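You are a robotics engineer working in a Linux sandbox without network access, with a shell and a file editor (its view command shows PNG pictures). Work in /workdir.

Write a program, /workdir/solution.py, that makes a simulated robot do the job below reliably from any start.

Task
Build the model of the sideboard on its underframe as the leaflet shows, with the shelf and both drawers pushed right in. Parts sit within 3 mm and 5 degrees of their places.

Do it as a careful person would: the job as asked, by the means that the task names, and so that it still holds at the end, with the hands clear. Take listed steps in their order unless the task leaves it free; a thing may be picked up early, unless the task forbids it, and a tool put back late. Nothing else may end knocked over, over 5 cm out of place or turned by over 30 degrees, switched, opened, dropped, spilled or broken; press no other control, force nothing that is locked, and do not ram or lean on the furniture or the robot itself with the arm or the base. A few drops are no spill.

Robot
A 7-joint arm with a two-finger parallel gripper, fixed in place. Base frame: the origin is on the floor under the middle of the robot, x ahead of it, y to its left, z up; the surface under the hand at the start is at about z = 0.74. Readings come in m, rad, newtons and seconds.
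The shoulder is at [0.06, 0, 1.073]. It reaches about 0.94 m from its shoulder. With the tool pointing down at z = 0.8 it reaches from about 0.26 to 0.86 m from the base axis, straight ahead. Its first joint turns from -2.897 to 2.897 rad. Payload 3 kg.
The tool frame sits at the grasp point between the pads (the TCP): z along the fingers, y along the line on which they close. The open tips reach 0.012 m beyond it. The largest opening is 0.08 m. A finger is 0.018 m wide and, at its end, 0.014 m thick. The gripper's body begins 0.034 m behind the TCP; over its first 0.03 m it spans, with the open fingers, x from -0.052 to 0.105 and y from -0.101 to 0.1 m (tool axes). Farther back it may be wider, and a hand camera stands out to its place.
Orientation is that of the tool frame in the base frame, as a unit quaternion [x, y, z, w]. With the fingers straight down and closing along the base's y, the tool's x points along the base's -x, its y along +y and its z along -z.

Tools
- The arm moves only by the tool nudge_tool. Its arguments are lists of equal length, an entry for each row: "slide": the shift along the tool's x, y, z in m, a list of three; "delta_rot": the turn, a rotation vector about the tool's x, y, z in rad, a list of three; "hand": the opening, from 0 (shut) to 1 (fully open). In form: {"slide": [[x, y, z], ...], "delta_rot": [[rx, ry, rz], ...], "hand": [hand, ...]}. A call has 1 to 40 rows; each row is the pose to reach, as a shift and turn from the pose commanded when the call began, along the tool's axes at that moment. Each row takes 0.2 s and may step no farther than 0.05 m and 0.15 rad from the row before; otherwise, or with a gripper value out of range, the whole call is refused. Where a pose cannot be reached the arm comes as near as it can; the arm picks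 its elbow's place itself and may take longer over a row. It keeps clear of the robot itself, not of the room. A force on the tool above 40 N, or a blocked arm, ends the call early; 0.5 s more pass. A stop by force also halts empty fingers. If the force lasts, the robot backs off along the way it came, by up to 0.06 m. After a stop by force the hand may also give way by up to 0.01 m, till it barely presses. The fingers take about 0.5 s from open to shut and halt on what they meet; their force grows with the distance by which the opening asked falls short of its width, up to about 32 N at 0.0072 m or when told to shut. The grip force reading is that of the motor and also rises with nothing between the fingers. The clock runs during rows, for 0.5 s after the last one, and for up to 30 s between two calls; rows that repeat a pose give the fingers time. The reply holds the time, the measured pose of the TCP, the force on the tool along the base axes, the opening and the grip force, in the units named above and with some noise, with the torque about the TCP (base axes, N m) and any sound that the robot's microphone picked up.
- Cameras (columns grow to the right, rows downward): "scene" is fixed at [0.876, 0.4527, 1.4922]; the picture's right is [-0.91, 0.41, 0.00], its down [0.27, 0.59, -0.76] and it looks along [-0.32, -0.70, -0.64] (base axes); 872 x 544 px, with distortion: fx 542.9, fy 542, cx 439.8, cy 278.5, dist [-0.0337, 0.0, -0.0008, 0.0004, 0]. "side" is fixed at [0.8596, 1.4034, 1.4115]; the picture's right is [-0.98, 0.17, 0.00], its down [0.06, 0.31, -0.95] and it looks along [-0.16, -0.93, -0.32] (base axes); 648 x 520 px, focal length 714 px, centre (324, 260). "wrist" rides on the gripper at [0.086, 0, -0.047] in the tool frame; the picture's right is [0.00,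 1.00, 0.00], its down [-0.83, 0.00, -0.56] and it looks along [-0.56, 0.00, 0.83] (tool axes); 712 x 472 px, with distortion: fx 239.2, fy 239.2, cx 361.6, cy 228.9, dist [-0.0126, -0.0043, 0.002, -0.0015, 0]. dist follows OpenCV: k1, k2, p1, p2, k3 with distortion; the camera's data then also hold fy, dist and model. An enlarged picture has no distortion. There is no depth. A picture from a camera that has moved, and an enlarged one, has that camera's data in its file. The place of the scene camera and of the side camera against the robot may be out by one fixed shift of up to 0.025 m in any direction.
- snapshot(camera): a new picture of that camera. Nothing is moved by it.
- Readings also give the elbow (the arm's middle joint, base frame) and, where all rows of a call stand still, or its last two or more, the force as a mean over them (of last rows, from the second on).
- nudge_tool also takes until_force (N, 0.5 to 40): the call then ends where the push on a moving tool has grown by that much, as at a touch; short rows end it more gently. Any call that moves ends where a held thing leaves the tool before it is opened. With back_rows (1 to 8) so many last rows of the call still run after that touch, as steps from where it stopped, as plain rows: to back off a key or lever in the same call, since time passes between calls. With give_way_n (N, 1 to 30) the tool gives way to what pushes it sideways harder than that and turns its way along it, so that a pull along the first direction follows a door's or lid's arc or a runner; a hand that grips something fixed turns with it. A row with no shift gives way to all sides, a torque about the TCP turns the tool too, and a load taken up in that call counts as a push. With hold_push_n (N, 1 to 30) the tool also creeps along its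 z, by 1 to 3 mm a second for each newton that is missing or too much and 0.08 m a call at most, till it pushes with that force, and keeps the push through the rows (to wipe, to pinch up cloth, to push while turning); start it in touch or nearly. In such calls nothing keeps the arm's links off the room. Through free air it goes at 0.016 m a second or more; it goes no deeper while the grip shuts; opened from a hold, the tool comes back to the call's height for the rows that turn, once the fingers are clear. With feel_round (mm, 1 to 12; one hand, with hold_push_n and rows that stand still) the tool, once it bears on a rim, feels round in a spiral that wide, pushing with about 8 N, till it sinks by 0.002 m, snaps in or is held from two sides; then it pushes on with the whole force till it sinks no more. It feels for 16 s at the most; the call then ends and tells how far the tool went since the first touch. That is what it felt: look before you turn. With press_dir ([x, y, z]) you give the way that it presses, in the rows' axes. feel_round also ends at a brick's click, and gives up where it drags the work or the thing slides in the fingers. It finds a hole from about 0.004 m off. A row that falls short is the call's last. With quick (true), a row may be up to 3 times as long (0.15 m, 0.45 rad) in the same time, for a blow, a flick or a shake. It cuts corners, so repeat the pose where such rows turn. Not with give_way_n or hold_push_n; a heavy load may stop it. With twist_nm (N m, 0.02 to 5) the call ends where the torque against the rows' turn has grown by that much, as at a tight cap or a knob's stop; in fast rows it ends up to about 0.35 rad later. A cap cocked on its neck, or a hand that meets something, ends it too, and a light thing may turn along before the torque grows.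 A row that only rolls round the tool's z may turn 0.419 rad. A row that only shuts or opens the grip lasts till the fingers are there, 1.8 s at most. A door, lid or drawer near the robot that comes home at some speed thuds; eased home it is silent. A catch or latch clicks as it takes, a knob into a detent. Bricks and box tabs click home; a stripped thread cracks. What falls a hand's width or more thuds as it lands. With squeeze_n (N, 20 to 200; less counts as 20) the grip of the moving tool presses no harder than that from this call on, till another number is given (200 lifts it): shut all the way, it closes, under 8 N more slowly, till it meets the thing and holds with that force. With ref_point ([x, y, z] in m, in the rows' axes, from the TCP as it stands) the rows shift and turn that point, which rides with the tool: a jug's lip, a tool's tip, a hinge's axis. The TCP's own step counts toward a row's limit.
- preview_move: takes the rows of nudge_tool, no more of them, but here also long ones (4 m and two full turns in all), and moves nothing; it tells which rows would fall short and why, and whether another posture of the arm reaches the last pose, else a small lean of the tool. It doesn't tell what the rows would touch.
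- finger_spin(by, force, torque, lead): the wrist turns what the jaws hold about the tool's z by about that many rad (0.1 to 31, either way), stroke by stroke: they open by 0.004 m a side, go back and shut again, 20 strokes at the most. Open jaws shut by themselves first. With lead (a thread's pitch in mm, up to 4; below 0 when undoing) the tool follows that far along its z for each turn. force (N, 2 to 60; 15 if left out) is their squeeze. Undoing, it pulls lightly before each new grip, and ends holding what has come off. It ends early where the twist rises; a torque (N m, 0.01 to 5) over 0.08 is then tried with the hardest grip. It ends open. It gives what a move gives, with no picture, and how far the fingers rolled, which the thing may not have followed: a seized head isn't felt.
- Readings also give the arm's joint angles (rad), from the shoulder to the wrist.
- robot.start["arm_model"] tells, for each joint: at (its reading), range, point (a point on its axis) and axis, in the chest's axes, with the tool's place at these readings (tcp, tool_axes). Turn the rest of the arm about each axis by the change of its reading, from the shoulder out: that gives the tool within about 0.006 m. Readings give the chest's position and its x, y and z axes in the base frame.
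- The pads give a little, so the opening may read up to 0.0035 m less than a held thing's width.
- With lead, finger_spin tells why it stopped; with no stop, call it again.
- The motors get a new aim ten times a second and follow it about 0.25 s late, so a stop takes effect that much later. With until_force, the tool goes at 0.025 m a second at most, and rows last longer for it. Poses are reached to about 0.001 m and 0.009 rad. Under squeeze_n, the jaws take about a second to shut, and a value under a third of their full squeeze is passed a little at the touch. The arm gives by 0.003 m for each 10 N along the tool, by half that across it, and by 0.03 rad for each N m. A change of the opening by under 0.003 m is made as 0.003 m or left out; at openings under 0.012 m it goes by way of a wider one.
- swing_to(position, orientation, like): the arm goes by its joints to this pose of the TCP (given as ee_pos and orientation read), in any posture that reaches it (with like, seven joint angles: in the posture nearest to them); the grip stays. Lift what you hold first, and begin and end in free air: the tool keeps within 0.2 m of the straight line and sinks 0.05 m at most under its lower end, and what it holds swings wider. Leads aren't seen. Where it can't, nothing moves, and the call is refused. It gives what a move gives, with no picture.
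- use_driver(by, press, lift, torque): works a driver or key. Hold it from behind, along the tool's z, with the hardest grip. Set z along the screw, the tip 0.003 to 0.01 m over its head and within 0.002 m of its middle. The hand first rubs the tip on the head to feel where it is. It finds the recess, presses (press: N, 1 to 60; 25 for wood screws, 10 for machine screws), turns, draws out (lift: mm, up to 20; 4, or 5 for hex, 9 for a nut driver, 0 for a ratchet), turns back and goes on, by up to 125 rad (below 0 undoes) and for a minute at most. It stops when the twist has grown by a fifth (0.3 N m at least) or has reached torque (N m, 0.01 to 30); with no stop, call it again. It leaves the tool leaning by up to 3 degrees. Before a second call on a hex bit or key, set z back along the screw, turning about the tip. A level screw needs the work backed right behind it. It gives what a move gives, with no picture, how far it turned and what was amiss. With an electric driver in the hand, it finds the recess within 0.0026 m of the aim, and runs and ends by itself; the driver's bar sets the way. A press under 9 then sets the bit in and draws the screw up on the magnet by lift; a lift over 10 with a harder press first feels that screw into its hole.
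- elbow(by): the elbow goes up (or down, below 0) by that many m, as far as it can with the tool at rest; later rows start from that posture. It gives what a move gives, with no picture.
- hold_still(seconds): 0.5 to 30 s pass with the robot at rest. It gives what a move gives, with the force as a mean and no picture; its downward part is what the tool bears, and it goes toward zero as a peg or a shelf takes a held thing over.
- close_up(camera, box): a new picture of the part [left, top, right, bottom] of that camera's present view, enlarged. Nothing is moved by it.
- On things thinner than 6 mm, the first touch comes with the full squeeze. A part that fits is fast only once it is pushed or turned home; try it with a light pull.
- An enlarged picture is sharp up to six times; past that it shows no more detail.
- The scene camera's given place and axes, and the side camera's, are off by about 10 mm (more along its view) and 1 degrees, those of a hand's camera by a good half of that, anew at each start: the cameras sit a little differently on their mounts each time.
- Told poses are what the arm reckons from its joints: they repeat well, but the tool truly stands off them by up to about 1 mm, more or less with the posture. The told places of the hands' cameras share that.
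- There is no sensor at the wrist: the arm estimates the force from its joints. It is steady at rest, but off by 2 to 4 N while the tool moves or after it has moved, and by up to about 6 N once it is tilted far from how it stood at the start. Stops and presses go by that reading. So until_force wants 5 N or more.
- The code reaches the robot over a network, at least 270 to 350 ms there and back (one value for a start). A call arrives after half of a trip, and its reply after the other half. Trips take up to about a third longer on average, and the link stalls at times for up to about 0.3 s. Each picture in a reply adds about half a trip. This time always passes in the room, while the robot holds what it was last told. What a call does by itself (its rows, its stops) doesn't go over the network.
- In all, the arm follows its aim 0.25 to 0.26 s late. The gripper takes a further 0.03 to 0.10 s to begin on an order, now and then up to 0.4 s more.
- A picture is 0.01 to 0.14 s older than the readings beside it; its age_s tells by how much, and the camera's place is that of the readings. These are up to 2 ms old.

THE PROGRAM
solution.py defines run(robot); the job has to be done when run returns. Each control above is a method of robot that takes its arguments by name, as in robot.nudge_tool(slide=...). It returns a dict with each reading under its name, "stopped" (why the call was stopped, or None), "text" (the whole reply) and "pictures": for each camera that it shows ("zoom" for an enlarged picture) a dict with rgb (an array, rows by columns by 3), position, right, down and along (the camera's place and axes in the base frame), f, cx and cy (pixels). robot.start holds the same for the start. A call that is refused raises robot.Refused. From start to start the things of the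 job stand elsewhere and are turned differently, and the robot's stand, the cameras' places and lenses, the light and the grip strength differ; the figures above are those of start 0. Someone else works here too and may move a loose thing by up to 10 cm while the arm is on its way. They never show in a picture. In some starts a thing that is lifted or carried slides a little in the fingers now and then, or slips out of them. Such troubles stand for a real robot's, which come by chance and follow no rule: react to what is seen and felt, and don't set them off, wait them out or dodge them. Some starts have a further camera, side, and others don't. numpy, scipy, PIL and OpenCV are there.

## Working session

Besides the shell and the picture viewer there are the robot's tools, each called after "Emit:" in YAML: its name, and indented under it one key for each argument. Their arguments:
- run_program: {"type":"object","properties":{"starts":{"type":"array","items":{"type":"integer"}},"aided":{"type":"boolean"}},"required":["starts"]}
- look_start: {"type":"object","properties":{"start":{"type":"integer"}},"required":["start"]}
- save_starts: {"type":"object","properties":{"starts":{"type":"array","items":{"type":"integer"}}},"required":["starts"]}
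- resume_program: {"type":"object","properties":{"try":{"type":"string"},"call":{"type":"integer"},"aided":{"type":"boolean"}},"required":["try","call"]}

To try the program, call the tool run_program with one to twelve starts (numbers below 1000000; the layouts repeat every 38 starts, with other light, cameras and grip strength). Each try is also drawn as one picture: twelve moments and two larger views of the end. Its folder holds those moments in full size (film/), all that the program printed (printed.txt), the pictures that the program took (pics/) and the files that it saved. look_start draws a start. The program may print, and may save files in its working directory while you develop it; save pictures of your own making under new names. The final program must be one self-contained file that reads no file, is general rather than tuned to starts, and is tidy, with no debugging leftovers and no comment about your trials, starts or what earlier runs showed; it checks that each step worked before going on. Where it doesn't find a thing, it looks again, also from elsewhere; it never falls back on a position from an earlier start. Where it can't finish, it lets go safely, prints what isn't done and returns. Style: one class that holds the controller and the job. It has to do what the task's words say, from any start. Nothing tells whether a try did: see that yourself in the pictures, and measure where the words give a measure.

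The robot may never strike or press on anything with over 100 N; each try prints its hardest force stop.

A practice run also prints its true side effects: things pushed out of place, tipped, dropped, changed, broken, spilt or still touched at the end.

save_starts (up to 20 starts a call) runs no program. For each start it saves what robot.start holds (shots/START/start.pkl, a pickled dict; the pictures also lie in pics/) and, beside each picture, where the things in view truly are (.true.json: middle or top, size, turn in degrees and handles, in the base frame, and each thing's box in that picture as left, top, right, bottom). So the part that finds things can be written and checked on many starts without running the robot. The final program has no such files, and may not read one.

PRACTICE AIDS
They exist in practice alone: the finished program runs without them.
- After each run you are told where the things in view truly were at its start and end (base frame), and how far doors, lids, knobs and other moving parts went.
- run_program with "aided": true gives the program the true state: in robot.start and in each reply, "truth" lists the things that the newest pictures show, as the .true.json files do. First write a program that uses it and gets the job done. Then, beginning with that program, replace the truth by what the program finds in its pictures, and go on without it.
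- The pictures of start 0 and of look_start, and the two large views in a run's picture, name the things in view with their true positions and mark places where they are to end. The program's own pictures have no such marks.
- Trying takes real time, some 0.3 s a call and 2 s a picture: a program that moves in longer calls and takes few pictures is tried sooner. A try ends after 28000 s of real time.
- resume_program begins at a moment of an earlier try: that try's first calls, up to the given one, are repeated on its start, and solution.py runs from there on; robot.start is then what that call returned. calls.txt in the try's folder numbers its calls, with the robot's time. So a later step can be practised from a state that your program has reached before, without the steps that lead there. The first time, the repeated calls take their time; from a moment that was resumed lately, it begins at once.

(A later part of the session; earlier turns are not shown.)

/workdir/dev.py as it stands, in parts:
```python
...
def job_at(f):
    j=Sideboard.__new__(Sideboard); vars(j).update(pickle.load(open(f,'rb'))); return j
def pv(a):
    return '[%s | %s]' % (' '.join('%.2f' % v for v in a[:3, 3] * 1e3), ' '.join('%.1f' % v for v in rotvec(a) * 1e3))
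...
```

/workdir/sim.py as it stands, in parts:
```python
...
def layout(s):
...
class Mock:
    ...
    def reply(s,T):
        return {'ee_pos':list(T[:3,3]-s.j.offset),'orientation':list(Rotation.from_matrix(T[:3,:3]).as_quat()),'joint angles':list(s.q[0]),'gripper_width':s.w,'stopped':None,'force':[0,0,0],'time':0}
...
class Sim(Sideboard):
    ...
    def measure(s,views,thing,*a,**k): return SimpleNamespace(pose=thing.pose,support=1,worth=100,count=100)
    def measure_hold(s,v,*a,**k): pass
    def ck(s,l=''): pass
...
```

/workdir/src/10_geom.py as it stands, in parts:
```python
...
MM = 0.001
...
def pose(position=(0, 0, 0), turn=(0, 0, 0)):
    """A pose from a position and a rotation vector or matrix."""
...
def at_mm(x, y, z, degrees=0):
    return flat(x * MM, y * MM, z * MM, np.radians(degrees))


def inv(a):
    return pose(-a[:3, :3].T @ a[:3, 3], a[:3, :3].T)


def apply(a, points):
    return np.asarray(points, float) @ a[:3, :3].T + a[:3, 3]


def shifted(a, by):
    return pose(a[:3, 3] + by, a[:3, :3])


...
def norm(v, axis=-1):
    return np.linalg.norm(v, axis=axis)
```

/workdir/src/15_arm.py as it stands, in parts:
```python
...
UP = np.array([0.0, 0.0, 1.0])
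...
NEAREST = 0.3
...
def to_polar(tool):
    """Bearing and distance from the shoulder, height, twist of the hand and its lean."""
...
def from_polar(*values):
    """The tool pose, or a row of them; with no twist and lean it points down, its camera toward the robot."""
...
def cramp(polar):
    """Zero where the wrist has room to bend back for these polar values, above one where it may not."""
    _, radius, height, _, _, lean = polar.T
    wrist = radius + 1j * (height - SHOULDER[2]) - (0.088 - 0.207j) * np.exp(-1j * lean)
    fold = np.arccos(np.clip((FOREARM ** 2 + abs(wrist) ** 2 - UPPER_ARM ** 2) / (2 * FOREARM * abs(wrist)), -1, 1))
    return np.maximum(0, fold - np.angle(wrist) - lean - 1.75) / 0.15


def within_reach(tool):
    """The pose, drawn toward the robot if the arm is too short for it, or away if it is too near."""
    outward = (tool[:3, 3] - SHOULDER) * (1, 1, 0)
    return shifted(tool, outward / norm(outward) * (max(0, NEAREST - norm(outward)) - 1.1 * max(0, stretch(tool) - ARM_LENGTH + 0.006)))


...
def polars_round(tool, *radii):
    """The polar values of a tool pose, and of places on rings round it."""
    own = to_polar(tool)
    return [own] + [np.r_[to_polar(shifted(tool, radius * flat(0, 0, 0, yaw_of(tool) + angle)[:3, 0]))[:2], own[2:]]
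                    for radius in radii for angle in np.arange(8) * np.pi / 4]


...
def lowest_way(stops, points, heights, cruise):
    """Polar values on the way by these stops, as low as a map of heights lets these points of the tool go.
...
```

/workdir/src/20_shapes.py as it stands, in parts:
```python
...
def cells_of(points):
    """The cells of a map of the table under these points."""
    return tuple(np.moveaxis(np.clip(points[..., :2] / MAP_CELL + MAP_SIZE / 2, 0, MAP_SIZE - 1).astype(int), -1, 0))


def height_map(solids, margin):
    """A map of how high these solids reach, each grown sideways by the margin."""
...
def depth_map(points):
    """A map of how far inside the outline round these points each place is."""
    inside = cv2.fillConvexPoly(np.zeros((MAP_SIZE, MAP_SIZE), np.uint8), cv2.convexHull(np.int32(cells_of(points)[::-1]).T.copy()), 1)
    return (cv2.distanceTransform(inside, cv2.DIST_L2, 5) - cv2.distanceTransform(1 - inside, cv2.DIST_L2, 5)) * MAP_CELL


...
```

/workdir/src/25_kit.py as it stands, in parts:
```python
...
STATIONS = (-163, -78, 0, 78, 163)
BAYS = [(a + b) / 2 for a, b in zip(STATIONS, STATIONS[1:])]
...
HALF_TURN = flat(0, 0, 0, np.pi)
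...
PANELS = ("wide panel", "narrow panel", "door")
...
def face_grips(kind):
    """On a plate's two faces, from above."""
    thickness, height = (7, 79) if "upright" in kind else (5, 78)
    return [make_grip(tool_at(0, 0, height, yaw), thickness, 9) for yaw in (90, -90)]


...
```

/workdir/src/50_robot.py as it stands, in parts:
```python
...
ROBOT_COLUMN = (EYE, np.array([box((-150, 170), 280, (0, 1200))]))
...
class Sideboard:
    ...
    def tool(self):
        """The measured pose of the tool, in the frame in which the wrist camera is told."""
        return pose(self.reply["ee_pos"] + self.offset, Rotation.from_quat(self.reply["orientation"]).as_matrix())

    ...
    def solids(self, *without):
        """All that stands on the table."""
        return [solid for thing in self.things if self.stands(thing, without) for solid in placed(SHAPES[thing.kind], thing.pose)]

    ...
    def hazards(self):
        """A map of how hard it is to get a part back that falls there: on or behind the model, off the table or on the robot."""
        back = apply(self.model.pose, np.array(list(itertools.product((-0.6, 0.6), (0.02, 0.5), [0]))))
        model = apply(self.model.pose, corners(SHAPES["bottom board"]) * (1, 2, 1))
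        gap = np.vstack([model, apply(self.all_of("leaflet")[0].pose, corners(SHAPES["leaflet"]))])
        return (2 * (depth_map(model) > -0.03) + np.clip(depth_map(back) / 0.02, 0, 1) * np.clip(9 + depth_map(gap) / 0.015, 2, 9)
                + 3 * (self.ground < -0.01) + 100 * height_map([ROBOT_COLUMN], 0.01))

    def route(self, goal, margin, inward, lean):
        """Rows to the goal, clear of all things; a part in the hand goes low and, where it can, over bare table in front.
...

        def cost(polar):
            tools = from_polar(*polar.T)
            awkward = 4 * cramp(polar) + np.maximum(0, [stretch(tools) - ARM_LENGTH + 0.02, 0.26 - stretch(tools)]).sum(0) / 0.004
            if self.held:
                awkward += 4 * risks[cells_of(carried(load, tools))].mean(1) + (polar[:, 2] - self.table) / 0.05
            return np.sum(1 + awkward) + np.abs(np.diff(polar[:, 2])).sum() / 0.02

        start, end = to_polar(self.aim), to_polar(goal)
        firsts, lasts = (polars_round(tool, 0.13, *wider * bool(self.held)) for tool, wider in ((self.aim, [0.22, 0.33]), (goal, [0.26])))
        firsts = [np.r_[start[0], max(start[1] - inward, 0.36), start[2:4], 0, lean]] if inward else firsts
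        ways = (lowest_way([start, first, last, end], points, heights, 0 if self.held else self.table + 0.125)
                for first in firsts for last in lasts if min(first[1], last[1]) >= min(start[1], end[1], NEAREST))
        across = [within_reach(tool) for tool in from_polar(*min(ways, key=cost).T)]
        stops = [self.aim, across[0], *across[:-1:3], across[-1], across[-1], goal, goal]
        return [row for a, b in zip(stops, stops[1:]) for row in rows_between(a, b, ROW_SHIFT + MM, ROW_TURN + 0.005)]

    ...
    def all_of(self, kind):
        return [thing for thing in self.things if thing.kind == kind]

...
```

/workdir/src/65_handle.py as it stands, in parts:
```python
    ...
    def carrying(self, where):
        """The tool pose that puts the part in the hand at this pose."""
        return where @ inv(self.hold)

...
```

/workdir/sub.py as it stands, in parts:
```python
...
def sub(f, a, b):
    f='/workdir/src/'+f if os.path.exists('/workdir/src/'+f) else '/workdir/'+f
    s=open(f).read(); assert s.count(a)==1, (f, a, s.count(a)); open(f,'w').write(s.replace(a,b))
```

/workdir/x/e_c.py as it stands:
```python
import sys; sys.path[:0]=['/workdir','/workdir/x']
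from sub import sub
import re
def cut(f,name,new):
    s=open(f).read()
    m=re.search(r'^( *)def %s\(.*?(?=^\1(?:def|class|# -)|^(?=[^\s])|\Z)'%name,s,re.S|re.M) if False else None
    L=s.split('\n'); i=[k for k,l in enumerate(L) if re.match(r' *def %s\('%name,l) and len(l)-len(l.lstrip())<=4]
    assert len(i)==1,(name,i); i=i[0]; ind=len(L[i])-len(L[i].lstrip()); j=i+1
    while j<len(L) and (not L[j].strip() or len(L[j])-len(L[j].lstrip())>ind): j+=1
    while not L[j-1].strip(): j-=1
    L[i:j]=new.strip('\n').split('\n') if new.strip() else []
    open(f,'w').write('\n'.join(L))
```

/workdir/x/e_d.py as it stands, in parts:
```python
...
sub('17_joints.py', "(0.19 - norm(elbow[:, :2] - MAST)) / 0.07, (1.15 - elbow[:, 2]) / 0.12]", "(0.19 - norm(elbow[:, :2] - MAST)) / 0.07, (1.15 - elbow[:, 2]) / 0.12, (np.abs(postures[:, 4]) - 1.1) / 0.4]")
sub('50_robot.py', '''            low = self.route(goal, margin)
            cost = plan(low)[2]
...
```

```bash
cd /workdir; grep -n -E "^(CK|NOTE|MOUNT|LOST|STEP)" runs/045_start73/log.txt | cut -c1-200; n=$(grep -n "STEP 7" runs/045_start73/log.txt | cut -d: -f1); sed -n "$n,\$p" runs/045_start73/log.txt | cut -c1-240 | head -70
```

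```text
2:STEP 2 grooved upright
3:MOUNT grooved upright effort 0.05 polar [-0.32  0.57  0.86 -1.61  0.   -0.01]
18:NOTE seek grooved upright 0.84 [642.30 -154.72 742.84 | -625.9 -1477.8 -625.6] w1248
19:MOUNT grooved upright effort 51.94 polar [-0.18  0.54  0.74 -2.19 -0.91 -1.28]
20:NOTE near effort 0.29 [8.80 0.00 106.30 | -2221.4 0.0 2221.4] [-0.26  0.6   0.75 -0.54 -0.    0.  ]
35:NOTE down lies [-0.13  0.61  0.75  1.48  0.    0.  ] effort 0.12 then 0.12 [-242.84 -105.75 0.21 | -2.1 0.7 -915.6]
47:MOUNT grooved upright effort 49.41 polar [-0.17  0.61  0.74  3.1  -1.57  0.07]
48:NOTE near effort 0.12 [11.70 0.00 106.30 | -2902.5 0.0 1202.2] [-0.13  0.61  0.76  1.48 -0.78  0.07]
80:MOUNT grooved upright effort 0.86 polar [-0.17  0.75  0.83  0.88  0.    0.  ]
115:CK 140 done 3 real 441
116:STEP 3 grooved upright
117:MOUNT grooved upright effort 0.86 polar [-0.19  0.78  0.83  0.91 -0.    0.  ]
151:CK 157 done 4 real 516
152:STEP 4 upright
153:MOUNT upright effort 2.63 polar [-0.22  0.81  0.83  0.93 -0.   -0.  ]
154:NOTE near effort 0.08 [-3.00 0.00 109.50 | 3114.7 -0.0 410.1] [-0.22  0.81  0.86  2.5  -0.16 -0.21]
185:MOUNT upright effort 0.10 polar [-0.16  0.75  0.83  0.88 -0.   -0.  ]
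220:CK 192 done 5 real 619
221:STEP 5 upright
222:MOUNT upright effort 5.05 polar [-0.24  0.84  0.83  0.96  0.    0.  ]
223:NOTE near effort 0.08 [-4.00 0.00 109.50 | 3093.9 -0.0 545.5] [-0.24  0.83  0.86  2.53 -0.2  -0.28]
253:MOUNT upright effort 0.03 polar [-0.16  0.75  0.83  0.88  0.    0.  ]
288:CK 226 done 6 real 707
289:STEP 6 upright
290:MOUNT upright effort 6.63 polar [-0.27  0.86  0.83  0.98 -0.   -0.  ]
291:NOTE near effort 0.08 [-6.00 0.00 109.50 | 3034.5 -0.0 813.1] [-0.26  0.86  0.86  2.55 -0.29 -0.43]
321:MOUNT upright effort 0.03 polar [-0.16  0.75  0.83  0.88 -0.   -0.  ]
356:CK 260 done 7 real 815
357:STEP 7 back panel
358:MOUNT wide panel effort 0.11 polar [-1.28  0.72  0.83 -0.88 -0.   -0.  ]
373:LOST stopped in row 16: the held thing left the tool; the commanded pose is now the measured one
374:CK 268 lost real 846
388:NOTE seek wide panel 0.71 [192.30 -386.91 736.85 | -656.1 1447.4 574.2] w216
398:NOTE seek wide panel 0.72 [192.18 -386.41 740.58 | -717.3 1405.0 503.4] w398
399:MOUNT wide panel effort 52.25 polar [-1.06  0.38  0.74  0.13 -1.5  -0.43]
400:NOTE near effort 4.74 [-12.70 0.00 76.00 | 0.0 2356.2 0.0] [-1.06  0.38  0.75  1.79 -0.71 -0.33]
401:NOTE drag [0.03 0.03 0.  ] [-1.22  0.37  0.76  0.52  0.   -0.45] trouble 2.00 then 4.48
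435:NOTE seek wide panel 0.45 [227.08 -276.05 770.66 | 404.3 1753.1 1533.7] w341
445:NOTE seek wide panel 0.56 [441.38 -45.58 824.42 | -911.6 -1704.3 1896.7] w593
STEP 7 back panel
MOUNT wide panel effort 0.11 polar [-1.28  0.72  0.83 -0.88 -0.   -0.  ]
     plan cost 0.1 0 0
 261 t561 send n15  err [0.12 -0.17 0.03 | 1.8 -0.2 1.1] F[-1.03, -0.24, -1.04] q-1.0,0.7,-0.3,1.5,0.2,1.0,0.8 w13.3  
 262 look f519 off [0.27 -0.23 0.24 | 0.9 0.9 2.0]
     locate panel rack sup 0.76 n1074 d [1.14 -0.58 0.02 | 3.9 1.1 -2.3]
     measure wide panel sup 0.65 n129 d [-0.04 0.08 -0.02 | -0.6 0.8 0.9] doubt [0.08 0.18 0.2  1.54 1.   1.2 ]
 263 t563 send n3  err [0.69 0.35 0.10 | -2.1 0.1 5.2] F[-2.3, -1.7, -1.9] q-1.1,0.8,-0.3,1.5,0.2,0.9,0.8 w13.3  
 264 t566 send n10 {'until_force': 9} err [0.09 -0.05 -0.20 | -2.1 0.1 5.2] F[-0.9, -0.6, -1.2] q-1.1,0.8,-0.3,1.5,0.2,0.9,0.7 w13.3  
 265 t567 send n1  err [0.08 -0.04 0.01 | -2.0 0.1 4.9] F[-0.88, -0.59, -1.11] q-1.1,0.8,-0.3,1.5,0.2,0.9,0.7 w4.3  
 266 t569 send n6  err [0.18 0.06 -0.19 | -2.0 0.1 4.9] F[-1.6, -1.1, -3.0] q-1.1,0.8,-0.3,1.5,0.2,0.9,0.8 w4.0  
 267 look f239 off [0.17 -0.54 0.00 | 0.6 0.6 5.0]
     kept 0.65 w339 [-0.12 0.13 -0.16 | 1.1 -0.6 -0.3]
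     middle 0.94 of 0.81
     hold sup 0.65 w339 d(tool) [-0.12 0.81 -0.16 | 1.1 -0.6 -0.3] doubt [0.14 0.06 0.12 1.02 1.43 1.28]
     plan cost 0.3 0 0
LOST stopped in row 16: the held thing left the tool; the commanded pose is now the measured one
CK 268 lost real 846
 269 t577 send n1  err [0.00 0.10 0.00 | -0.0 -0.0 -1.1] F[-1.58, -0.58, -1.19] q-0.8,-0.0,-0.4,2.7,-0.0,0.4,0.8 w14.0  
       {'heard': 'thud'}
 270 t579 send n5  err [0.10 -0.10 0.10 | -0.0 -0.0 -1.1] F[-0.2, -1.5, -1.1] q-0.8,-0.2,-0.3,2.7,-0.1,0.6,0.9 w14.0  
     plan cost 1.0 0 0
     swivel [-1.22 -0.21  0.06  2.71  0.02  0.64  0.78] [-1.16 -0.21  0.01  2.71 -0.    0.64  0.8 ] [-0.28 0.11 -0.20 | 0.0 0.0 0.0] 
 272 t584 send n12  err [0.07 0.50 -0.91 | -4.5 0.2 1.8] F[-1.27, -0.76, -0.42] q-1.2,-0.6,-0.3,2.8,-0.2,1.0,-0.3 w14.0  
 273 look f239 off [-0.01 -0.20 0.00 | -1.8 1.4 3.4]
     plan cost 0.1 0 0
 274 t588 send n12  err [0.05 0.03 0.39 | -0.6 2.8 3.6] F[-0.3, -0.64, -0.68] q-1.0,-0.2,-0.1,2.5,-0.0,0.9,0.0 w14.0  
 275 look f239 off [0.10 -0.14 -0.04 | -1.9 0.2 2.0]
     plan cost 0.1 0 0
 276 t592 send n12  err [-0.08 -0.63 0.69 | 2.8 0.4 -3.9] F[-0.83, -0.48, -0.64] q-0.9,-0.6,0.1,2.8,0.1,1.0,0.4 w14.0  
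 277 look f239 off [0.09 0.03 0.02 | -0.3 -0.2 2.2]
NOTE seek wide panel 0.71 [192.30 -386.91 736.85 | -656.1 1447.4 574.2] w216
     plan cost 0.2 0 0
 278 t613 send n10  err [0.34 -0.09 0.09 | -2.8 0.5 -0.3] F[-0.59, -1.22, -0.96] q-1.0,-0.3,0.3,2.5,0.1,0.9,1.1 w14.0  
 279 look f239 off [0.03 -0.15 -0.30 | 0.8 0.6 2.7]
     plan cost 1.0 0 0
 280 t618 send n13  err [0.28 0.19 -1.01 | -2.8 -0.6 -5.3] F[-0.59, -0.47, -1.21] q-1.1,-0.7,-0.1,2.8,-0.1,1.0,0.1 w14.0  
 281 look f239 off [-0.04 0.12 -0.26 | -1.6 0.9 2.1]
     plan cost 0.6 0 0
 282 t622 send n13  err [-0.32 0.27 -0.11 | 0.8 3.9 0.5] F[0.12, -1.31, -1.83] q-1.0,-0.3,-0.6,2.5,-0.2,1.0,-1.0 w14.0  
 283 look f239 off [-0.22 -0.09 0.31 | -1.4 -0.2 3.0]
NOTE seek wide panel 0.72 [192.18 -386.41 740.58 | -717.3 1405.0 503.4] w398
MOUNT wide panel effort 52.25 polar [-1.06  0.38  0.74  0.13 -1.5  -0.43]
NOTE near effort 4.74 [-12.70 0.00 76.00 | 0.0 2356.2 0.0] [-1.06  0.38  0.75  1.79 -0.71 -0.33]
NOTE drag [0.03 0.03 0.  ] [-1.22  0.37  0.76  0.52  0.   -0.45] trouble 2.00 then 4.48
     plan cost 6.8 0 0
 284 t655 send n10  err [0.47 0.14 0.57 | 0.2 1.0 1.1] F[-0.3, -1.4, -2.2] q-0.8,0.1,-0.5,2.8,0.2,0.0,-1.0 w0.0  
     swivel [-0.4   0.08 -0.77  2.78  0.51  0.05 -1.18] [-0.46  0.07 -0.73  2.79  0.4   0.05 -1.1 ] [0.19 -0.07 0.08 | -3.7 2.8 -2.4] 
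     swivel [-0.27  0.09 -0.89  2.77  0.57  0.06 -1.23] [-0.3   0.08 -0.86  2.78  0.54  0.06 -1.21] [0.12 -0.37 -0.26 | 0.0 0.0 0.0] 
     swivel [-0.    0.16 -1.1   2.74  0.87  0.12 -1.46] [-0.04  0.14 -1.07  2.74  0.84  0.1  -1.44] [0.03 0.34 -0.38 | -0.7 -4.0 0.9] 
     swivel [ 0.21  0.31 -1.27  2.69  1.18  0.25 -1.68] [ 0.18  0.28 -1.24  2.7   1.13  0.22 -1.65] [0.21 -0.28 0.22 | 2.4 1.5 -0.4] 
 289 t663 send n4  err [0.42 0.89 0.07 | 0.6 0.3 -0.9] F[-0.5, -2.4, -1.5] q0.2,0.3,-1.2,2.7,2.3,0.2,-2.4 w0.0  
 290 t665 send n2  err [0.12 -0.01 -0.23 | 1.2 2.1 -1.2] F[-1.3, -2.3, -0.1] q0.2,0.4,-1.1,2.7,2.3,0.2,-2.4 w0.0  
 291 t666 send n4  err [0.22 -0.31 -0.33 | 2.5 -5.0 -0.3] F[0.3, -1.3, -1.3] q0.1,0.6,-0.9,2.7,2.4,0.4,-2.4 w0.0  
 292 t668 send n10 {'until_force': 6} err [-0.06 -0.50 11.68 | 1.9 -3.8 -0.2] F[-1.2, 0.1, -1.3] q0.0,0.7,-0.9,2.6,2.5,0.5,-2.4 w0.0  stopped in row 6: the force on the tool changed by as much as was asked; the commanded pose now lies on th
       {'stopped in row 6': "the force on the tool changed by as much as was asked; the commanded pose now lies on the row's line, as far along as the tool got"}
 293 t671 send n9 {'hold_push_n': 6} err [-4.21 -4.21 0.00 | -6.6 7.5 -8.6] F[-11.1, -12.3, 13.1] q0.2,0.7,-0.9,2.6,2.6,0.4,-2.4 w0.0  
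 294 t673 send n6  err [5.00 2.80 -5.10 | 5.1 -7.2 6.5] F[-0.2, -0.7, -3.5] q0.3,0.4,-1.1,2.7,2.4,0.2,-2.4 w0.0  
     plan cost 22.6 0 0
     plan cost 34.9 0.04 0
     plan cost 28.6 0.11 0
 295 t676 send n2  err [1.91 0.51 -1.34 | 4.1 -3.9 5.4] F[-1.6, -2.5, -3.2] q0.3,0.4,-1.1,2.7,2.4,0.2,-2.4 w79.9  
     swivel [ 0.56  0.55 -1.27  2.77  2.22  0.32 -2.05] [ 0.58  0.59 -1.27  2.77  2.2   0.36 -2.  ] [0.02 -0.14 0.03 | 0.3 0.3 1.8] 
 297 t680 send n2  err [0.24 -0.01 -0.54 | 3.2 -1.5 3.1] F[-0.2, -0.2, -2.3] q0.5,0.5,-1.4,2.7,1.3,0.4,-1.4 w79.9  
     swivel [ 0.18  0.11 -1.21  2.83  0.58  0.07 -0.86] [ 0.15  0.1  -1.19  2.83  0.54  0.07 -0.83] [0.32 -0.28 0.48 | -2.9 3.5 1.9] 
     swivel [-0.14  0.05 -1.    2.85  0.12  0.05 -0.53] [-0.15  0.04 -0.99  2.85  0.1   0.05 -0.51] [0.20 0.33 0.33 | -0.1 -0.2 -1.9] 
     swivel [-0.55  0.03 -0.64  2.85 -0.07  0.05 -0.39] [-0.37  0.03 -0.81  2.85 -0.03  0.04 -0.41] [0.15 0.16 0.06 | 0.0 0.0 0.0] 
     swivel [-0.8   0.03 -0.41  2.85 -0.14  0.05 -0.33] [-0.58  0.03 -0.61  2.85 -0.1   0.05 -0.36] [0.07 -0.07 -0.01 | 0.1 0.2 1.9] 
 302 t690 send n4  err [0.13 0.30 -0.01 | -6.1 -3.9 2.9] F[0.1, -1.1, -1.5] q-0.7,-0.4,-0.6,2.7,-0.3,0.8,-0.3 w79.9  
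     swivel [-1.11 -0.33 -0.22  2.71 -0.1   0.76 -0.42] [-1.09 -0.34 -0.25  2.71 -0.11  0.76 -0.42] [0.06 -0.21 -0.10 | -1.0 2.6 0.0] 
```

View /workdir/runs/045_start73/film.png

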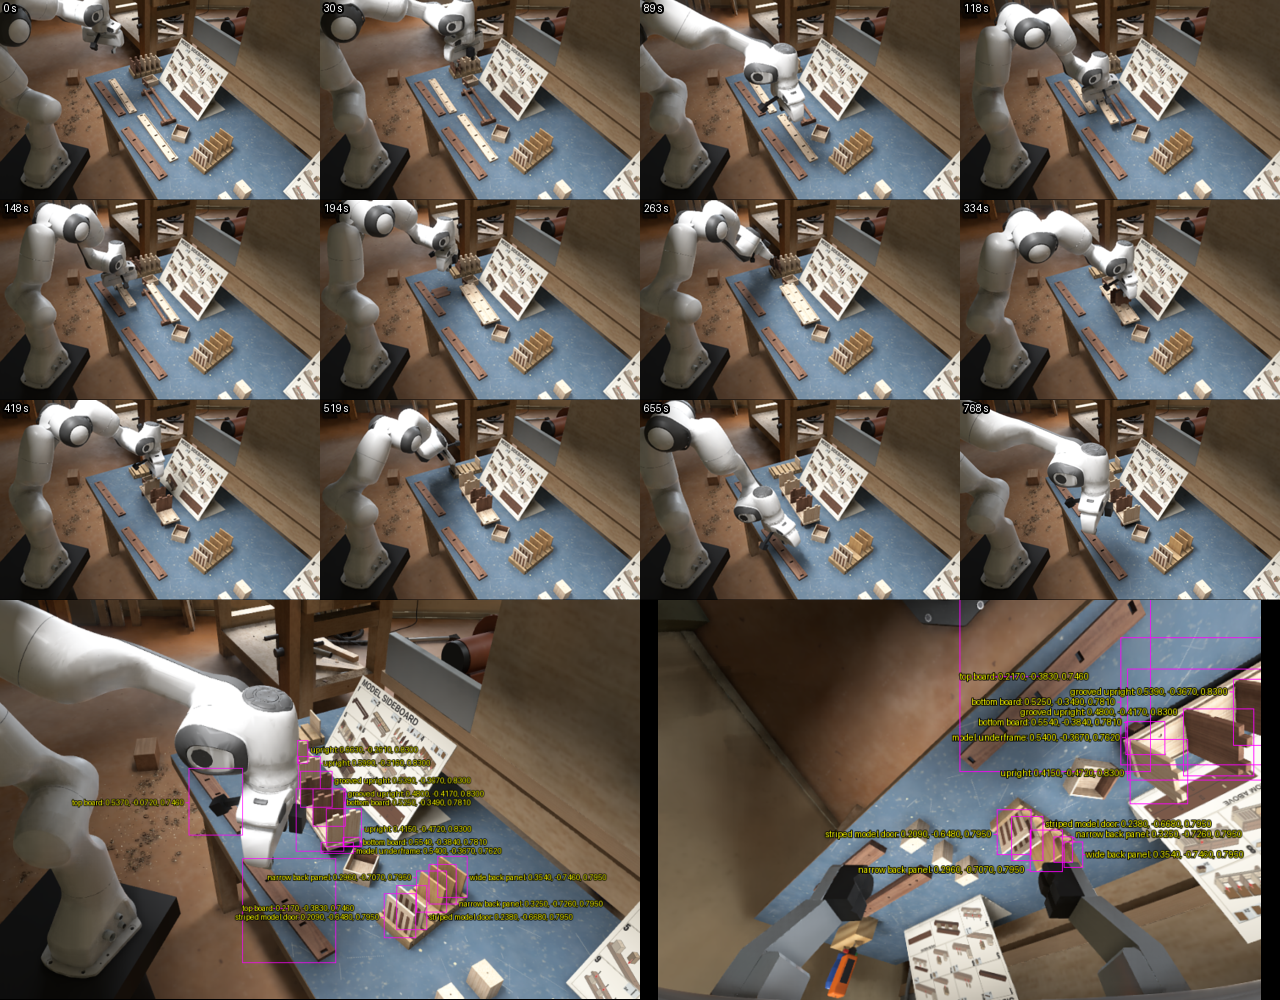

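```bash
cd /workdir; grep -n "def depth_map" -B12 -A22 src/20_shapes.py; cat > /tmp/r73.py <<'E'
import sys; sys.path[:0]=['/workdir','/workdir/x']
from dev import *
import dev; dev.log=lambda *a:None
j=job_at('runs/045_start73/ck0268.pkl')
part=[p for p in j.all_of('wide panel') if p.base is None][0]
print('lost at',pv(part.pose),to_polar(j.tool()),'ground',j.ground[cells_of(part.pose[:3,3])])
j0=job_at('runs/045_start73/ck0260.pkl')
p0=min(j0.all_of('wide panel'),key=lambda p:to_polar(p.pose)[1]); g=min(face_grips('wide panel'),key=lambda g:abs(to_polar(p0.pose@g.pose)[3]+.88))
j0.aim=shifted(p0.pose@g.pose,UP*.05); j0.held=p0; j0.hold=inv(g.pose); j0.grip=g; j0.opening=0; j0.reply['gripper_width']=.004
ims=[]
hz=j0.hazards(); tops=height_map(j0.solids(),0.0)
im=np.dstack([np.clip(hz/10,0,1)*255,(j0.ground>0)*90+(j0.ground>0.05)*60,(tops>0)*255]).astype(np.uint8)
im=cv2.resize(im,None,fx=2,fy=2,interpolation=cv2.INTER_NEAREST)
for yaw in (90,-90):
    seat=at_mm(BAYS[0],38.65,41,yaw)
    goal=j0.carrying(j0.model.pose@shifted(seat,np.array([0,-11,120])*MM))
    rows=j0.route(goal,0.025,0,0)
    print(yaw,to_polar(goal))
    for r in rows:
        c=cells_of(r[:3,3]); cv2.circle(im,(int(c[1])*2,int(c[0])*2),3,(255,255,255) if yaw>0 else (0,255,255),-1)
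        print('  ',r[:3,3],'bottom %.0f'%((r[2,3]-.078-j0.table)*1e3),'ground %.0f'%(j0.ground[c]*1e3))
c=cells_of(part.pose[:3,3]); cv2.circle(im,(int(c[1])*2,int(c[0])*2),7,(255,0,255),2)
ys,xs=np.nonzero(tops>0); cv2.imwrite('/tmp/a.png',im[max(0,ys.min()*2-80):ys.max()*2+80,max(0,xs.min()*2-80):xs.max()*2+80])
E
python3 /tmp/r73.py
```

```text
107-    return tuple(np.moveaxis(np.clip(points[..., :2] / MAP_CELL + MAP_SIZE / 2, 0, MAP_SIZE - 1).astype(int), -1, 0))
108-
109-
110-def height_map(solids, margin):
111-    """A map of how high these solids reach, each grown sideways by the margin."""
112-    heights = np.zeros((MAP_SIZE, MAP_SIZE), np.float32)
113-    for solid in solids:
114-        points = filling([solid], 0.012)
115-        np.maximum.at(heights, cells_of(points), points[:, 2])
116-    return cv2.dilate(heights, cv2.getStructuringElement(cv2.MORPH_ELLIPSE, (2 * round(margin / MAP_CELL) + 1,) * 2))
117-
118-
119:def depth_map(points):
120-    """A map of how far inside the outline round these points each place is."""
121-    inside = cv2.fillConvexPoly(np.zeros((MAP_SIZE, MAP_SIZE), np.uint8), cv2.convexHull(np.int32(cells_of(points)[::-1]).T.copy()), 1)
122-    return (cv2.distanceTransform(inside, cv2.DIST_L2, 5) - cv2.distanceTransform(1 - inside, cv2.DIST_L2, 5)) * MAP_CELL
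123-
124-
125-def clearance(solids, obstacles, far=0.05):
126-    """A lower bound of the distance between two sets of solids; below zero they overlap."""
127-    def unpack(group):
128-        return (np.vstack([apply(at, boxes.mean(1)) for at, boxes in group]),
129-                np.vstack([np.repeat(at[None, :3, :3], len(boxes), 0) for at, boxes in group]).transpose(0, 2, 1),
130-                np.vstack([(boxes[:, 1] - boxes[:, 0]) / 2 for _, boxes in group]))
131-    (middle_a, axes_a, half_a), (middle_b, axes_b, half_b) = unpack(solids), unpack(obstacles)
132-    outside = np.abs(np.einsum("abk,bjk->abj", middle_a[:, None] - middle_b, axes_b)) - half_b
133-    a, b = np.nonzero(norm(np.maximum(outside, 0)) - norm(half_a)[:, None] < far)
134-    crossed = np.cross(axes_a[a, :, None], axes_b[b, None]).reshape(-1, 9, 3)
135-    crossed = np.where(norm(crossed)[..., None] > 1e-3, crossed, UP)
136-    ways = np.hstack([axes_a[a], axes_b[b], crossed / norm(crossed)[..., None]])
137-    gaps = np.abs(np.einsum("nwk,nk->nw", ways, middle_a[a] - middle_b[b]))
138-    for axes, half in ((axes_a[a], half_a[a]), (axes_b[b], half_b[b])):
139-        gaps -= np.einsum("nwj,nj->nw", np.abs(ways @ axes.transpose(0, 2, 1)), half)
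140-    return min(gaps.max(1).min(initial=far), far) if len(a) else far
141-
lost at [221.37 -364.86 785.05 | 2.7 5.1 -374.0] [-1.16  0.4   0.86 -0.79 -0.    0.  ] ground 0.0168
90 [-0.48  0.67  0.98 -1.95 -0.    0.  ]
   [ 0.27 -0.69  0.91] bottom 92 ground 52
   [ 0.27 -0.69  0.94] bottom 127 ground 52
   [ 0.27 -0.69  0.94] bottom 127 ground 52
   [ 0.26 -0.66  0.94] bottom 127 ground 73
   [ 0.26 -0.63  0.94] bottom 127 ground 93
   [ 0.25 -0.6   0.94] bottom 127 ground 111
   [ 0.25 -0.57  0.94] bottom 127 ground 121
   [ 0.24 -0.54  0.93] bottom 116 ground 129
   [ 0.24 -0.51  0.9 ] bottom 86 ground 124
   [ 0.23 -0.49  0.87] bottom 56 ground 104
   [ 0.23 -0.46  0.86] bottom 45 ground 78
   [ 0.22 -0.43  0.86] bottom 45 ground 55
   [ 0.21 -0.4   0.86] bottom 45 ground 34
   [ 0.21 -0.37  0.86] bottom 45 ground 11
   [ 0.22 -0.36  0.86] bottom 45 ground 14
   [ 0.24 -0.37  0.86] bottom 45 ground 31
   [ 0.26 -0.36  0.86] bottom 45 ground 46
   [ 0.29 -0.36  0.86] bottom 46 ground 62
   [ 0.31 -0.36  0.87] bottom 57 ground 78
   [ 0.34 -0.35  0.87] bottom 57 ground 93
   [ 0.36 -0.35  0.87] bottom 57 ground 110
   [ 0.38 -0.34  0.87] bottom 57 ground 121
   [ 0.41 -0.33  0.87] bottom 57 ground 132
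   [ 0.43 -0.32  0.87] bottom 57 ground 140
   [ 0.46 -0.3   0.87] bottom 57 ground 149
   [ 0.48 -0.29  0.87] bottom 57 ground 149
   [ 0.5  -0.27  0.87] bottom 57 ground 154
   [ 0.52 -0.25  0.9 ] bottom 78 ground 157
   [ 0.55 -0.23  0.93] bottom 108 ground 160
   [ 0.57 -0.21  0.96] bottom 138 ground 157
   [ 0.59 -0.23  0.98] bottom 159 ground 185
   [ 0.6  -0.25  0.99] bottom 169 ground 210
   [ 0.62 -0.27  0.99] bottom 169 ground 198
   [ 0.64 -0.29  0.99] bottom 169 ground 173
   [ 0.65 -0.31  0.99] bottom 169 ground 153
   [ 0.65 -0.31  0.99] bottom 169 ground 153
   [ 0.65 -0.31  0.98] bottom 161 ground 153
   [ 0.65 -0.31  0.98] bottom 161 ground 153
-90 [-0.48  0.67  0.98  1.19 -0.    0.  ]
   [ 0.27 -0.69  0.91] bottom 92 ground 52
   [ 0.27 -0.69  0.94] bottom 127 ground 52
   [ 0.27 -0.69  0.94] bottom 127 ground 52
   [ 0.26 -0.66  0.94] bottom 127 ground 73
   [ 0.26 -0.63  0.94] bottom 127 ground 93
   [ 0.25 -0.6   0.94] bottom 127 ground 111
   [ 0.25 -0.57  0.94] bottom 127 ground 121
   [ 0.24 -0.54  0.93] bottom 116 ground 129
   [ 0.24 -0.51  0.9 ] bottom 86 ground 124
   [ 0.23 -0.49  0.87] bottom 56 ground 104
   [ 0.23 -0.46  0.86] bottom 45 ground 78
   [ 0.22 -0.43  0.86] bottom 45 ground 55
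   [ 0.21 -0.4   0.86] bottom 45 ground 34
   [ 0.21 -0.37  0.86] bottom 45 ground 11
   [ 0.21 -0.36  0.86] bottom 45 ground 11
   [ 0.23 -0.37  0.86] bottom 45 ground 22
   [ 0.25 -0.36  0.86] bottom 45 ground 34
   [ 0.26 -0.36  0.86] bottom 45 ground 50
   [ 0.28 -0.36  0.86] bottom 45 ground 59
   [ 0.3  -0.36  0.86] bottom 45 ground 70
   [ 0.32 -0.36  0.86] bottom 45 ground 84
   [ 0.33 -0.35  0.86] bottom 45 ground 93
   [ 0.35 -0.35  0.86] bottom 45 ground 103
   [ 0.37 -0.34  0.86] bottom 45 ground 112
   [ 0.39 -0.34  0.86] bottom 45 ground 122
   [ 0.41 -0.33  0.86] bottom 46 ground 129
   [ 0.42 -0.32  0.86] bottom 47 ground 134
   [ 0.44 -0.31  0.87] bottom 57 ground 143
   [ 0.46 -0.3   0.87] bottom 57 ground 149
   [ 0.48 -0.29  0.87] bottom 57 ground 149
   [ 0.49 -0.28  0.87] bottom 57 ground 154
   [ 0.51 -0.26  0.87] bottom 57 ground 157
   [ 0.53 -0.25  0.88] bottom 58 ground 157
   [ 0.54 -0.24  0.91] bottom 88 ground 160
   [ 0.56 -0.22  0.94] bottom 118 ground 160
   [ 0.57 -0.22  0.97] bottom 148 ground 168
   [ 0.59 -0.24  0.99] bottom 169 ground 194
   [ 0.61 -0.26  0.99] bottom 169 ground 218
   [ 0.63 -0.28  0.99] bottom 169 ground 193
   [ 0.64 -0.3   0.99] bottom 169 ground 162
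   [ 0.65 -0.31  0.99] bottom 169 ground 153
   [ 0.65 -0.31  0.99] bottom 169 ground 153
   [ 0.65 -0.31  0.98] bottom 161 ground 153
   [ 0.65 -0.31  0.98] bottom 161 ground 153
```

View /tmp/a.png

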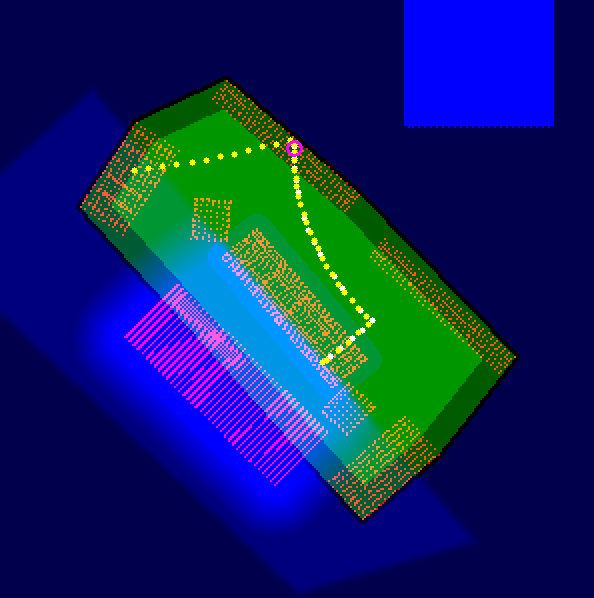

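```bash
cd /workdir; cat > /tmp/e5.py <<'E'
import sys; sys.path[:0]=['/workdir','/workdir/x']
from e_c import sub, cut
sub('50_robot.py','''                + 3 * (self.ground < -0.01) + 100 * height_map([ROBOT_COLUMN], 0.01))''','''                + np.interp(self.ground, (-0.03, 0.08), (7, 0)) + 100 * height_map([ROBOT_COLUMN], 0.01))''')
sub('50_robot.py','''on or behind the model, off the table or on the robot."""''','''on or behind the model, by the table's edge or on the robot."""''')
E
python3 /tmp/e5.py; python3 /tmp/r73.py | awk 'NR<42' | cut -c1-80; cp /tmp/a.png /tmp/a1.png
sed -i 's/    def measure_hold(s,v,\*a,\*\*k): pass/    def measure_hold(s,v,*a,**k): pass\n    def place_in_slot(s,v,part): return part.pose/' sim.py; cat simall.sh; ls x | tr '\n' ' '
```

```text
lost at [221.37 -364.86 785.05 | 2.7 5.1 -374.0] [-1.16  0.4   0.86 -0.79 -0.   
90 [-0.48  0.67  0.98 -1.95 -0.    0.  ]
   [ 0.27 -0.69  0.91] bottom 92 ground 52
   [ 0.27 -0.69  0.94] bottom 127 ground 52
   [ 0.27 -0.69  0.94] bottom 127 ground 52
   [ 0.26 -0.66  0.94] bottom 127 ground 73
   [ 0.26 -0.63  0.94] bottom 127 ground 93
   [ 0.25 -0.6   0.94] bottom 127 ground 111
   [ 0.25 -0.57  0.94] bottom 127 ground 117
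   [ 0.24 -0.55  0.94] bottom 126 ground 123
   [ 0.23 -0.52  0.91] bottom 96 ground 123
   [ 0.23 -0.49  0.88] bottom 66 ground 103
   [ 0.23 -0.47  0.86] bottom 45 ground 90
   [ 0.26 -0.45  0.86] bottom 45 ground 98
   [ 0.28 -0.43  0.86] bottom 47 ground 101
   [ 0.3  -0.41  0.87] bottom 57 ground 104
   [ 0.32 -0.39  0.87] bottom 57 ground 106
   [ 0.34 -0.37  0.87] bottom 57 ground 106
   [ 0.35 -0.35  0.87] bottom 57 ground 106
   [ 0.37 -0.33  0.87] bottom 57 ground 101
   [ 0.38 -0.3   0.87] bottom 57 ground 98
   [ 0.4  -0.29  0.88] bottom 58 ground 98
   [ 0.43 -0.3   0.91] bottom 88 ground 123
   [ 0.45 -0.3   0.94] bottom 118 ground 146
   [ 0.48 -0.31  0.97] bottom 148 ground 167
   [ 0.51 -0.31  0.98] bottom 159 ground 185
   [ 0.54 -0.31  0.99] bottom 169 ground 207
   [ 0.56 -0.31  0.99] bottom 169 ground 207
   [ 0.59 -0.31  0.99] bottom 169 ground 188
   [ 0.62 -0.31  0.99] bottom 169 ground 168
   [ 0.65 -0.31  0.99] bottom 169 ground 153
   [ 0.65 -0.31  0.99] bottom 169 ground 153
   [ 0.65 -0.31  0.98] bottom 161 ground 153
   [ 0.65 -0.31  0.98] bottom 161 ground 153
-90 [-0.48  0.67  0.98  1.19 -0.    0.  ]
   [ 0.27 -0.69  0.91] bottom 92 ground 52
   [ 0.27 -0.69  0.94] bottom 127 ground 52
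   [ 0.27 -0.69  0.94] bottom 127 ground 52
   [ 0.26 -0.66  0.94] bottom 127 ground 73
   [ 0.26 -0.63  0.94] bottom 127 ground 93
   [ 0.25 -0.6   0.94] bottom 127 ground 111
export OMP_NUM_THREADS=1 OPENBLAS_NUM_THREADS=1; (python3 sim.py ${1:-33,10,3,0,1,2,4,5,6,8,9} > /tmp/s1.txt 2>&1 & python3 sim.py ${2:-12,29,7,11,13,15,19,21,24,31,35} > /tmp/s2.txt 2>&1; wait); cat /tmp/s1.txt /tmp/s2.txt | sed -e "s/done 18 //; s/'//g; s/=0\./=./g; s/=-0\./=-./g"
a1.py col.py col2.py col3.py d16.py drops.py e1.py e2.py e3.py e4.py e5.py e_41.py e_42.py e_43.py e_a.py e_b.py e_c.py e_d.py e_g.py e_h.py e_i.py eff.py ex.py from_ck.py full.py grid.py hold_t.py hold_u.py hy.py insp.py insp2.py m1.py m2.py m3.py m4.py ov.py p1.py p2.py p3.py p4.py plan.py plan2.py sk.py sk_all.py sk_show.py sl.py slots.py stand.py stand2.py t_hold.py truth_end.py v.png why.py why2.py 
```

View /tmp/a1.png

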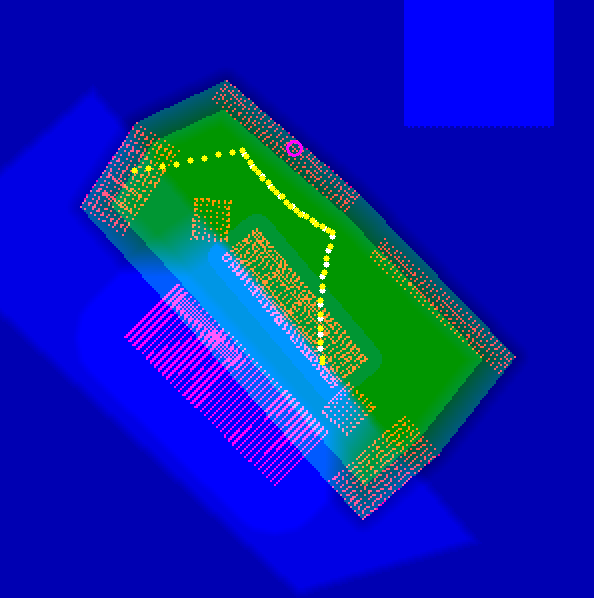

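```bash
cd /workdir; cat > /tmp/expo.py <<'E'
import sys,os; os.chdir('/workdir'); sys.path[:0]=['/workdir','/workdir/x']
exec(open('sim.py').read().split("if __name__")[0])
log=lambda *a:None
tot=np.zeros(6); t=time.time()
for n in (35,27,0,3,7,12,19,22,30,33):
    j=layout(n); j.reply['gripper_width']=0.004; j.opening=0; j.failed_grips=[]
    if j.ground.shape[-1]==2: j.ground=depth_map(j.ground[:,0])
    todo=[('grooved upright',at_mm(STATIONS[2],0,36.5,180)),('grooved upright',at_mm(STATIONS[3],0,36.5))]+[('upright',at_mm(STATIONS[k],0,36.5,90*0)) for k in (1,0,4)]
    todo+=[(f'{s} panel',at_mm(x,38.65,41,90)) for s,x in zip(("wide","narrow","narrow","wide"),BAYS)]+[('door',at_mm(x,-38.65,41,90)) for x in BAYS[::3]]
    for p,y in zip(j.all_of('bottom board'),(22.5,-22.5)): p.base=j.model; p.pose=j.model.pose@at_mm(0,y,36)
    s=np.zeros(6)
    for kind,seat in todo:
        p=min((p for p in j.all_of(kind) if p.base is not j.model),key=lambda p:to_polar(p.pose)[1])
        g=min(face_grips(kind),key=lambda g:abs(to_polar(p.pose@g.pose)[3]))
        j.aim=within_reach(shifted(p.pose@g.pose,UP*.05)); j.held=p; j.hold=inv(g.pose)
        seat=min((seat,seat@HALF_TURN),key=lambda q:abs(to_polar(j.carrying(j.model.pose@q))[3]))
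        goal=j.carrying(j.model.pose@shifted(seat,UP*(0.12 if kind in PANELS else 0.0385)))
        rows=np.array(j.route(goal,0.025,0,0)); P=rows[:,:3,3]; m=apply(inv(j.model.pose),P); G=j.ground[cells_of(P)]
        away=norm((P-P[0])[:,:2])>0.06
        s+=[len(rows),((G<0.03)&away).sum(),((G<0.06)&away).sum(),((abs(m[:,0])<.2)&(abs(m[:,1])<.075)).sum(),((m[:,1]>.05)&(abs(m[:,0])<.3)).sum(),np.max([cramp(to_polar(r)) for r in rows])]
        p.base=j.model; p.pose=j.model.pose@seat; j.held=None
    print(n,s); tot+=s
print('rows, edge<3, edge<6, model, behind, cramp',tot,time.time()-t)
E
cp src/50_robot.py /tmp/50_new.py; cp old/src_044/50_robot.py src/50_robot.py; export OMP_NUM_THREADS=1; python3 /tmp/expo.py > /tmp/x_old.txt & sleep 4; cp /tmp/50_new.py src/50_robot.py; python3 /tmp/expo.py > /tmp/x_new.txt; wait
cat > /tmp/e6.py <<'E'
import sys; sys.path[:0]=['/workdir','/workdir/x']
from e_c import sub, cut
sub('50_robot.py','''        start, end = to_polar(self.aim), to_polar(goal)
''','''        def best_way(firsts, lasts):
            ways = ((first, last, lowest_way([start, first, last, end], points, heights, 0 if self.held else self.table + 0.125))
                    for first in firsts for last in lasts if min(first[1], last[1]) >= min(start[1], end[1], NEAREST) - MM)
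            return min(ways, key=lambda way: cost(way[2]))

        start, end = to_polar(self.aim), to_polar(goal)
''')
sub('50_robot.py','''        firsts = [np.r_[start[0], max(start[1] - inward, 0.36), start[2:4], 0, lean]] if inward else firsts
        ways = (lowest_way([start, first, last, end], points, heights, 0 if self.held else self.table + 0.125)
                for first in firsts for last in lasts if min(first[1], last[1]) >= min(start[1], end[1], NEAREST))
        across = [within_reach(tool) for tool in from_polar(*min(ways, key=cost).T)]
''','''        first, last, way = best_way([np.r_[start[0], max(start[1] - inward, 0.36), start[2:4], 0, lean]] if inward else firsts, lasts)
        if self.held and not inward:
            first, last, way = best_way(polars_round(from_polar(*first), 0.06), polars_round(from_polar(*last), 0.05, 0.1))
        across = [within_reach(tool) for tool in from_polar(*way.T)]
''')
E
python3 /tmp/e6.py; python3 /tmp/expo.py > /tmp/x_ref.txt; paste /tmp/x_old.txt /tmp/x_new.txt /tmp/x_ref.txt
```

```text
35 [381.   1.  21.  78.   0.   0.]	35 [361.   0.   0.  81.   1.   0.]	35 [364.   0.   0.  77.   0.   0.]
27 [297.   0.   6.  75.   0.   0.]	27 [282.   0.   2.  76.   1.   0.]	27 [279.   0.   0.  75.   0.   0.]
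0 [387.   3.  15.  80.   0.   0.]	0 [372.   0.   2.  95.   0.   0.]	0 [369.   0.   0.  79.   0.   0.]
3 [374.   4.  30.  79.   8.   0.]	3 [368.   0.   2.  82.  10.   0.]	3 [359.   0.   0.  76.   3.   0.]
7 [303.   0.   2.  82.   0.   0.]	7 [298.   0.   2.  85.   0.   0.]	7 [296.   0.   0.  73.   0.   0.]
12 [311.   0.  12.  77.   0.   0.]	12 [311.   0.  10.  78.   0.   0.]	12 [304.   0.  10.  76.   0.   0.]
19 [293.   0.  15.  77.   0.   0.]	19 [281.   0.   9.  81.   0.   0.]	19 [280.   0.   0.  75.   0.   0.]
22 [347.   0.   0.  76.   5.   0.]	22 [335.   0.   0.  77.   5.   0.]	22 [331.   0.   0.  77.   3.   0.]
30 [339.   0.   6.  78.   0.   0.]	30 [331.   0.   1.  78.   1.   0.]	30 [322.   0.   0.  77.   0.   0.]
33 [283.   0.   3.  88.   6.   0.]	33 [283.   0.   0.  87.   6.   0.]	33 [284.   0.   0.  81.   2.   0.]
rows, edge<3, edge<6, model, behind, cramp [3315.    8.  110.  790.   19.    0.] 165.0251567363739	rows, edge<3, edge<6, model, behind, cramp [3222.    0.   28.  820.   24.    0.] 159.09970450401306	rows, edge<3, edge<6, model, behind, cramp [3188.    0.   10.  766.    8.    0.] 196.0734715461731
```

```bash
cd /workdir; timeout 570 bash simall.sh 35,33,10,3,0 27,19,12,29,7 | cut -c1-330
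```

```text
Traceback (most recent call last):
  File "/workdir/sim.py", line 106, in <module>
    for n in (map(int,sys.argv[1].split(,)) if len(sys.argv)>1 else range(38)): simulate(n,[int(a) for a in sys.argv[2:]])
                                                                                  ~~~~~~~~^^^^^^^^^^^^^^^^^^^^^^^^^^^^^^^^^^
  File "/workdir/sim.py", line 102, in simulate
    with contextlib.redirect_stdout(io.StringIO() if quiet else sys.stdout) as out: j.build()
                                                                                    ~~~~~~~^^
  File "src", line 1961, in build
  File "src", line 1937, in inspect
  File "src", line 1928, in amiss
  File "src", line 680, in fit_pose
  File "src", line 599, in visible_edges
  File "src", line 555, in project
AttributeError: types.SimpleNamespace object has no attribute pose
Traceback (most recent call last):
  File "/workdir/sim.py", line 106, in <module>
    for n in (map(int,sys.argv[1].split(,)) if len(sys.argv)>1 else range(38)): simulate(n,[int(a) for a in sys.argv[2:]])
                                                                                  ~~~~~~~~^^^^^^^^^^^^^^^^^^^^^^^^^^^^^^^^^^
  File "/workdir/sim.py", line 102, in simulate
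    with contextlib.redirect_stdout(io.StringIO() if quiet else sys.stdout) as out: j.build()
                                                                                    ~~~~~~~^^
  File "src", line 1961, in build
  File "src", line 1937, in inspect
  File "src", line 1928, in amiss
  File "src", line 680, in fit_pose
  File "src", line 599, in visible_edges
  File "src", line 555, in project
AttributeError: types.SimpleNamespace object has no attribute pose
```

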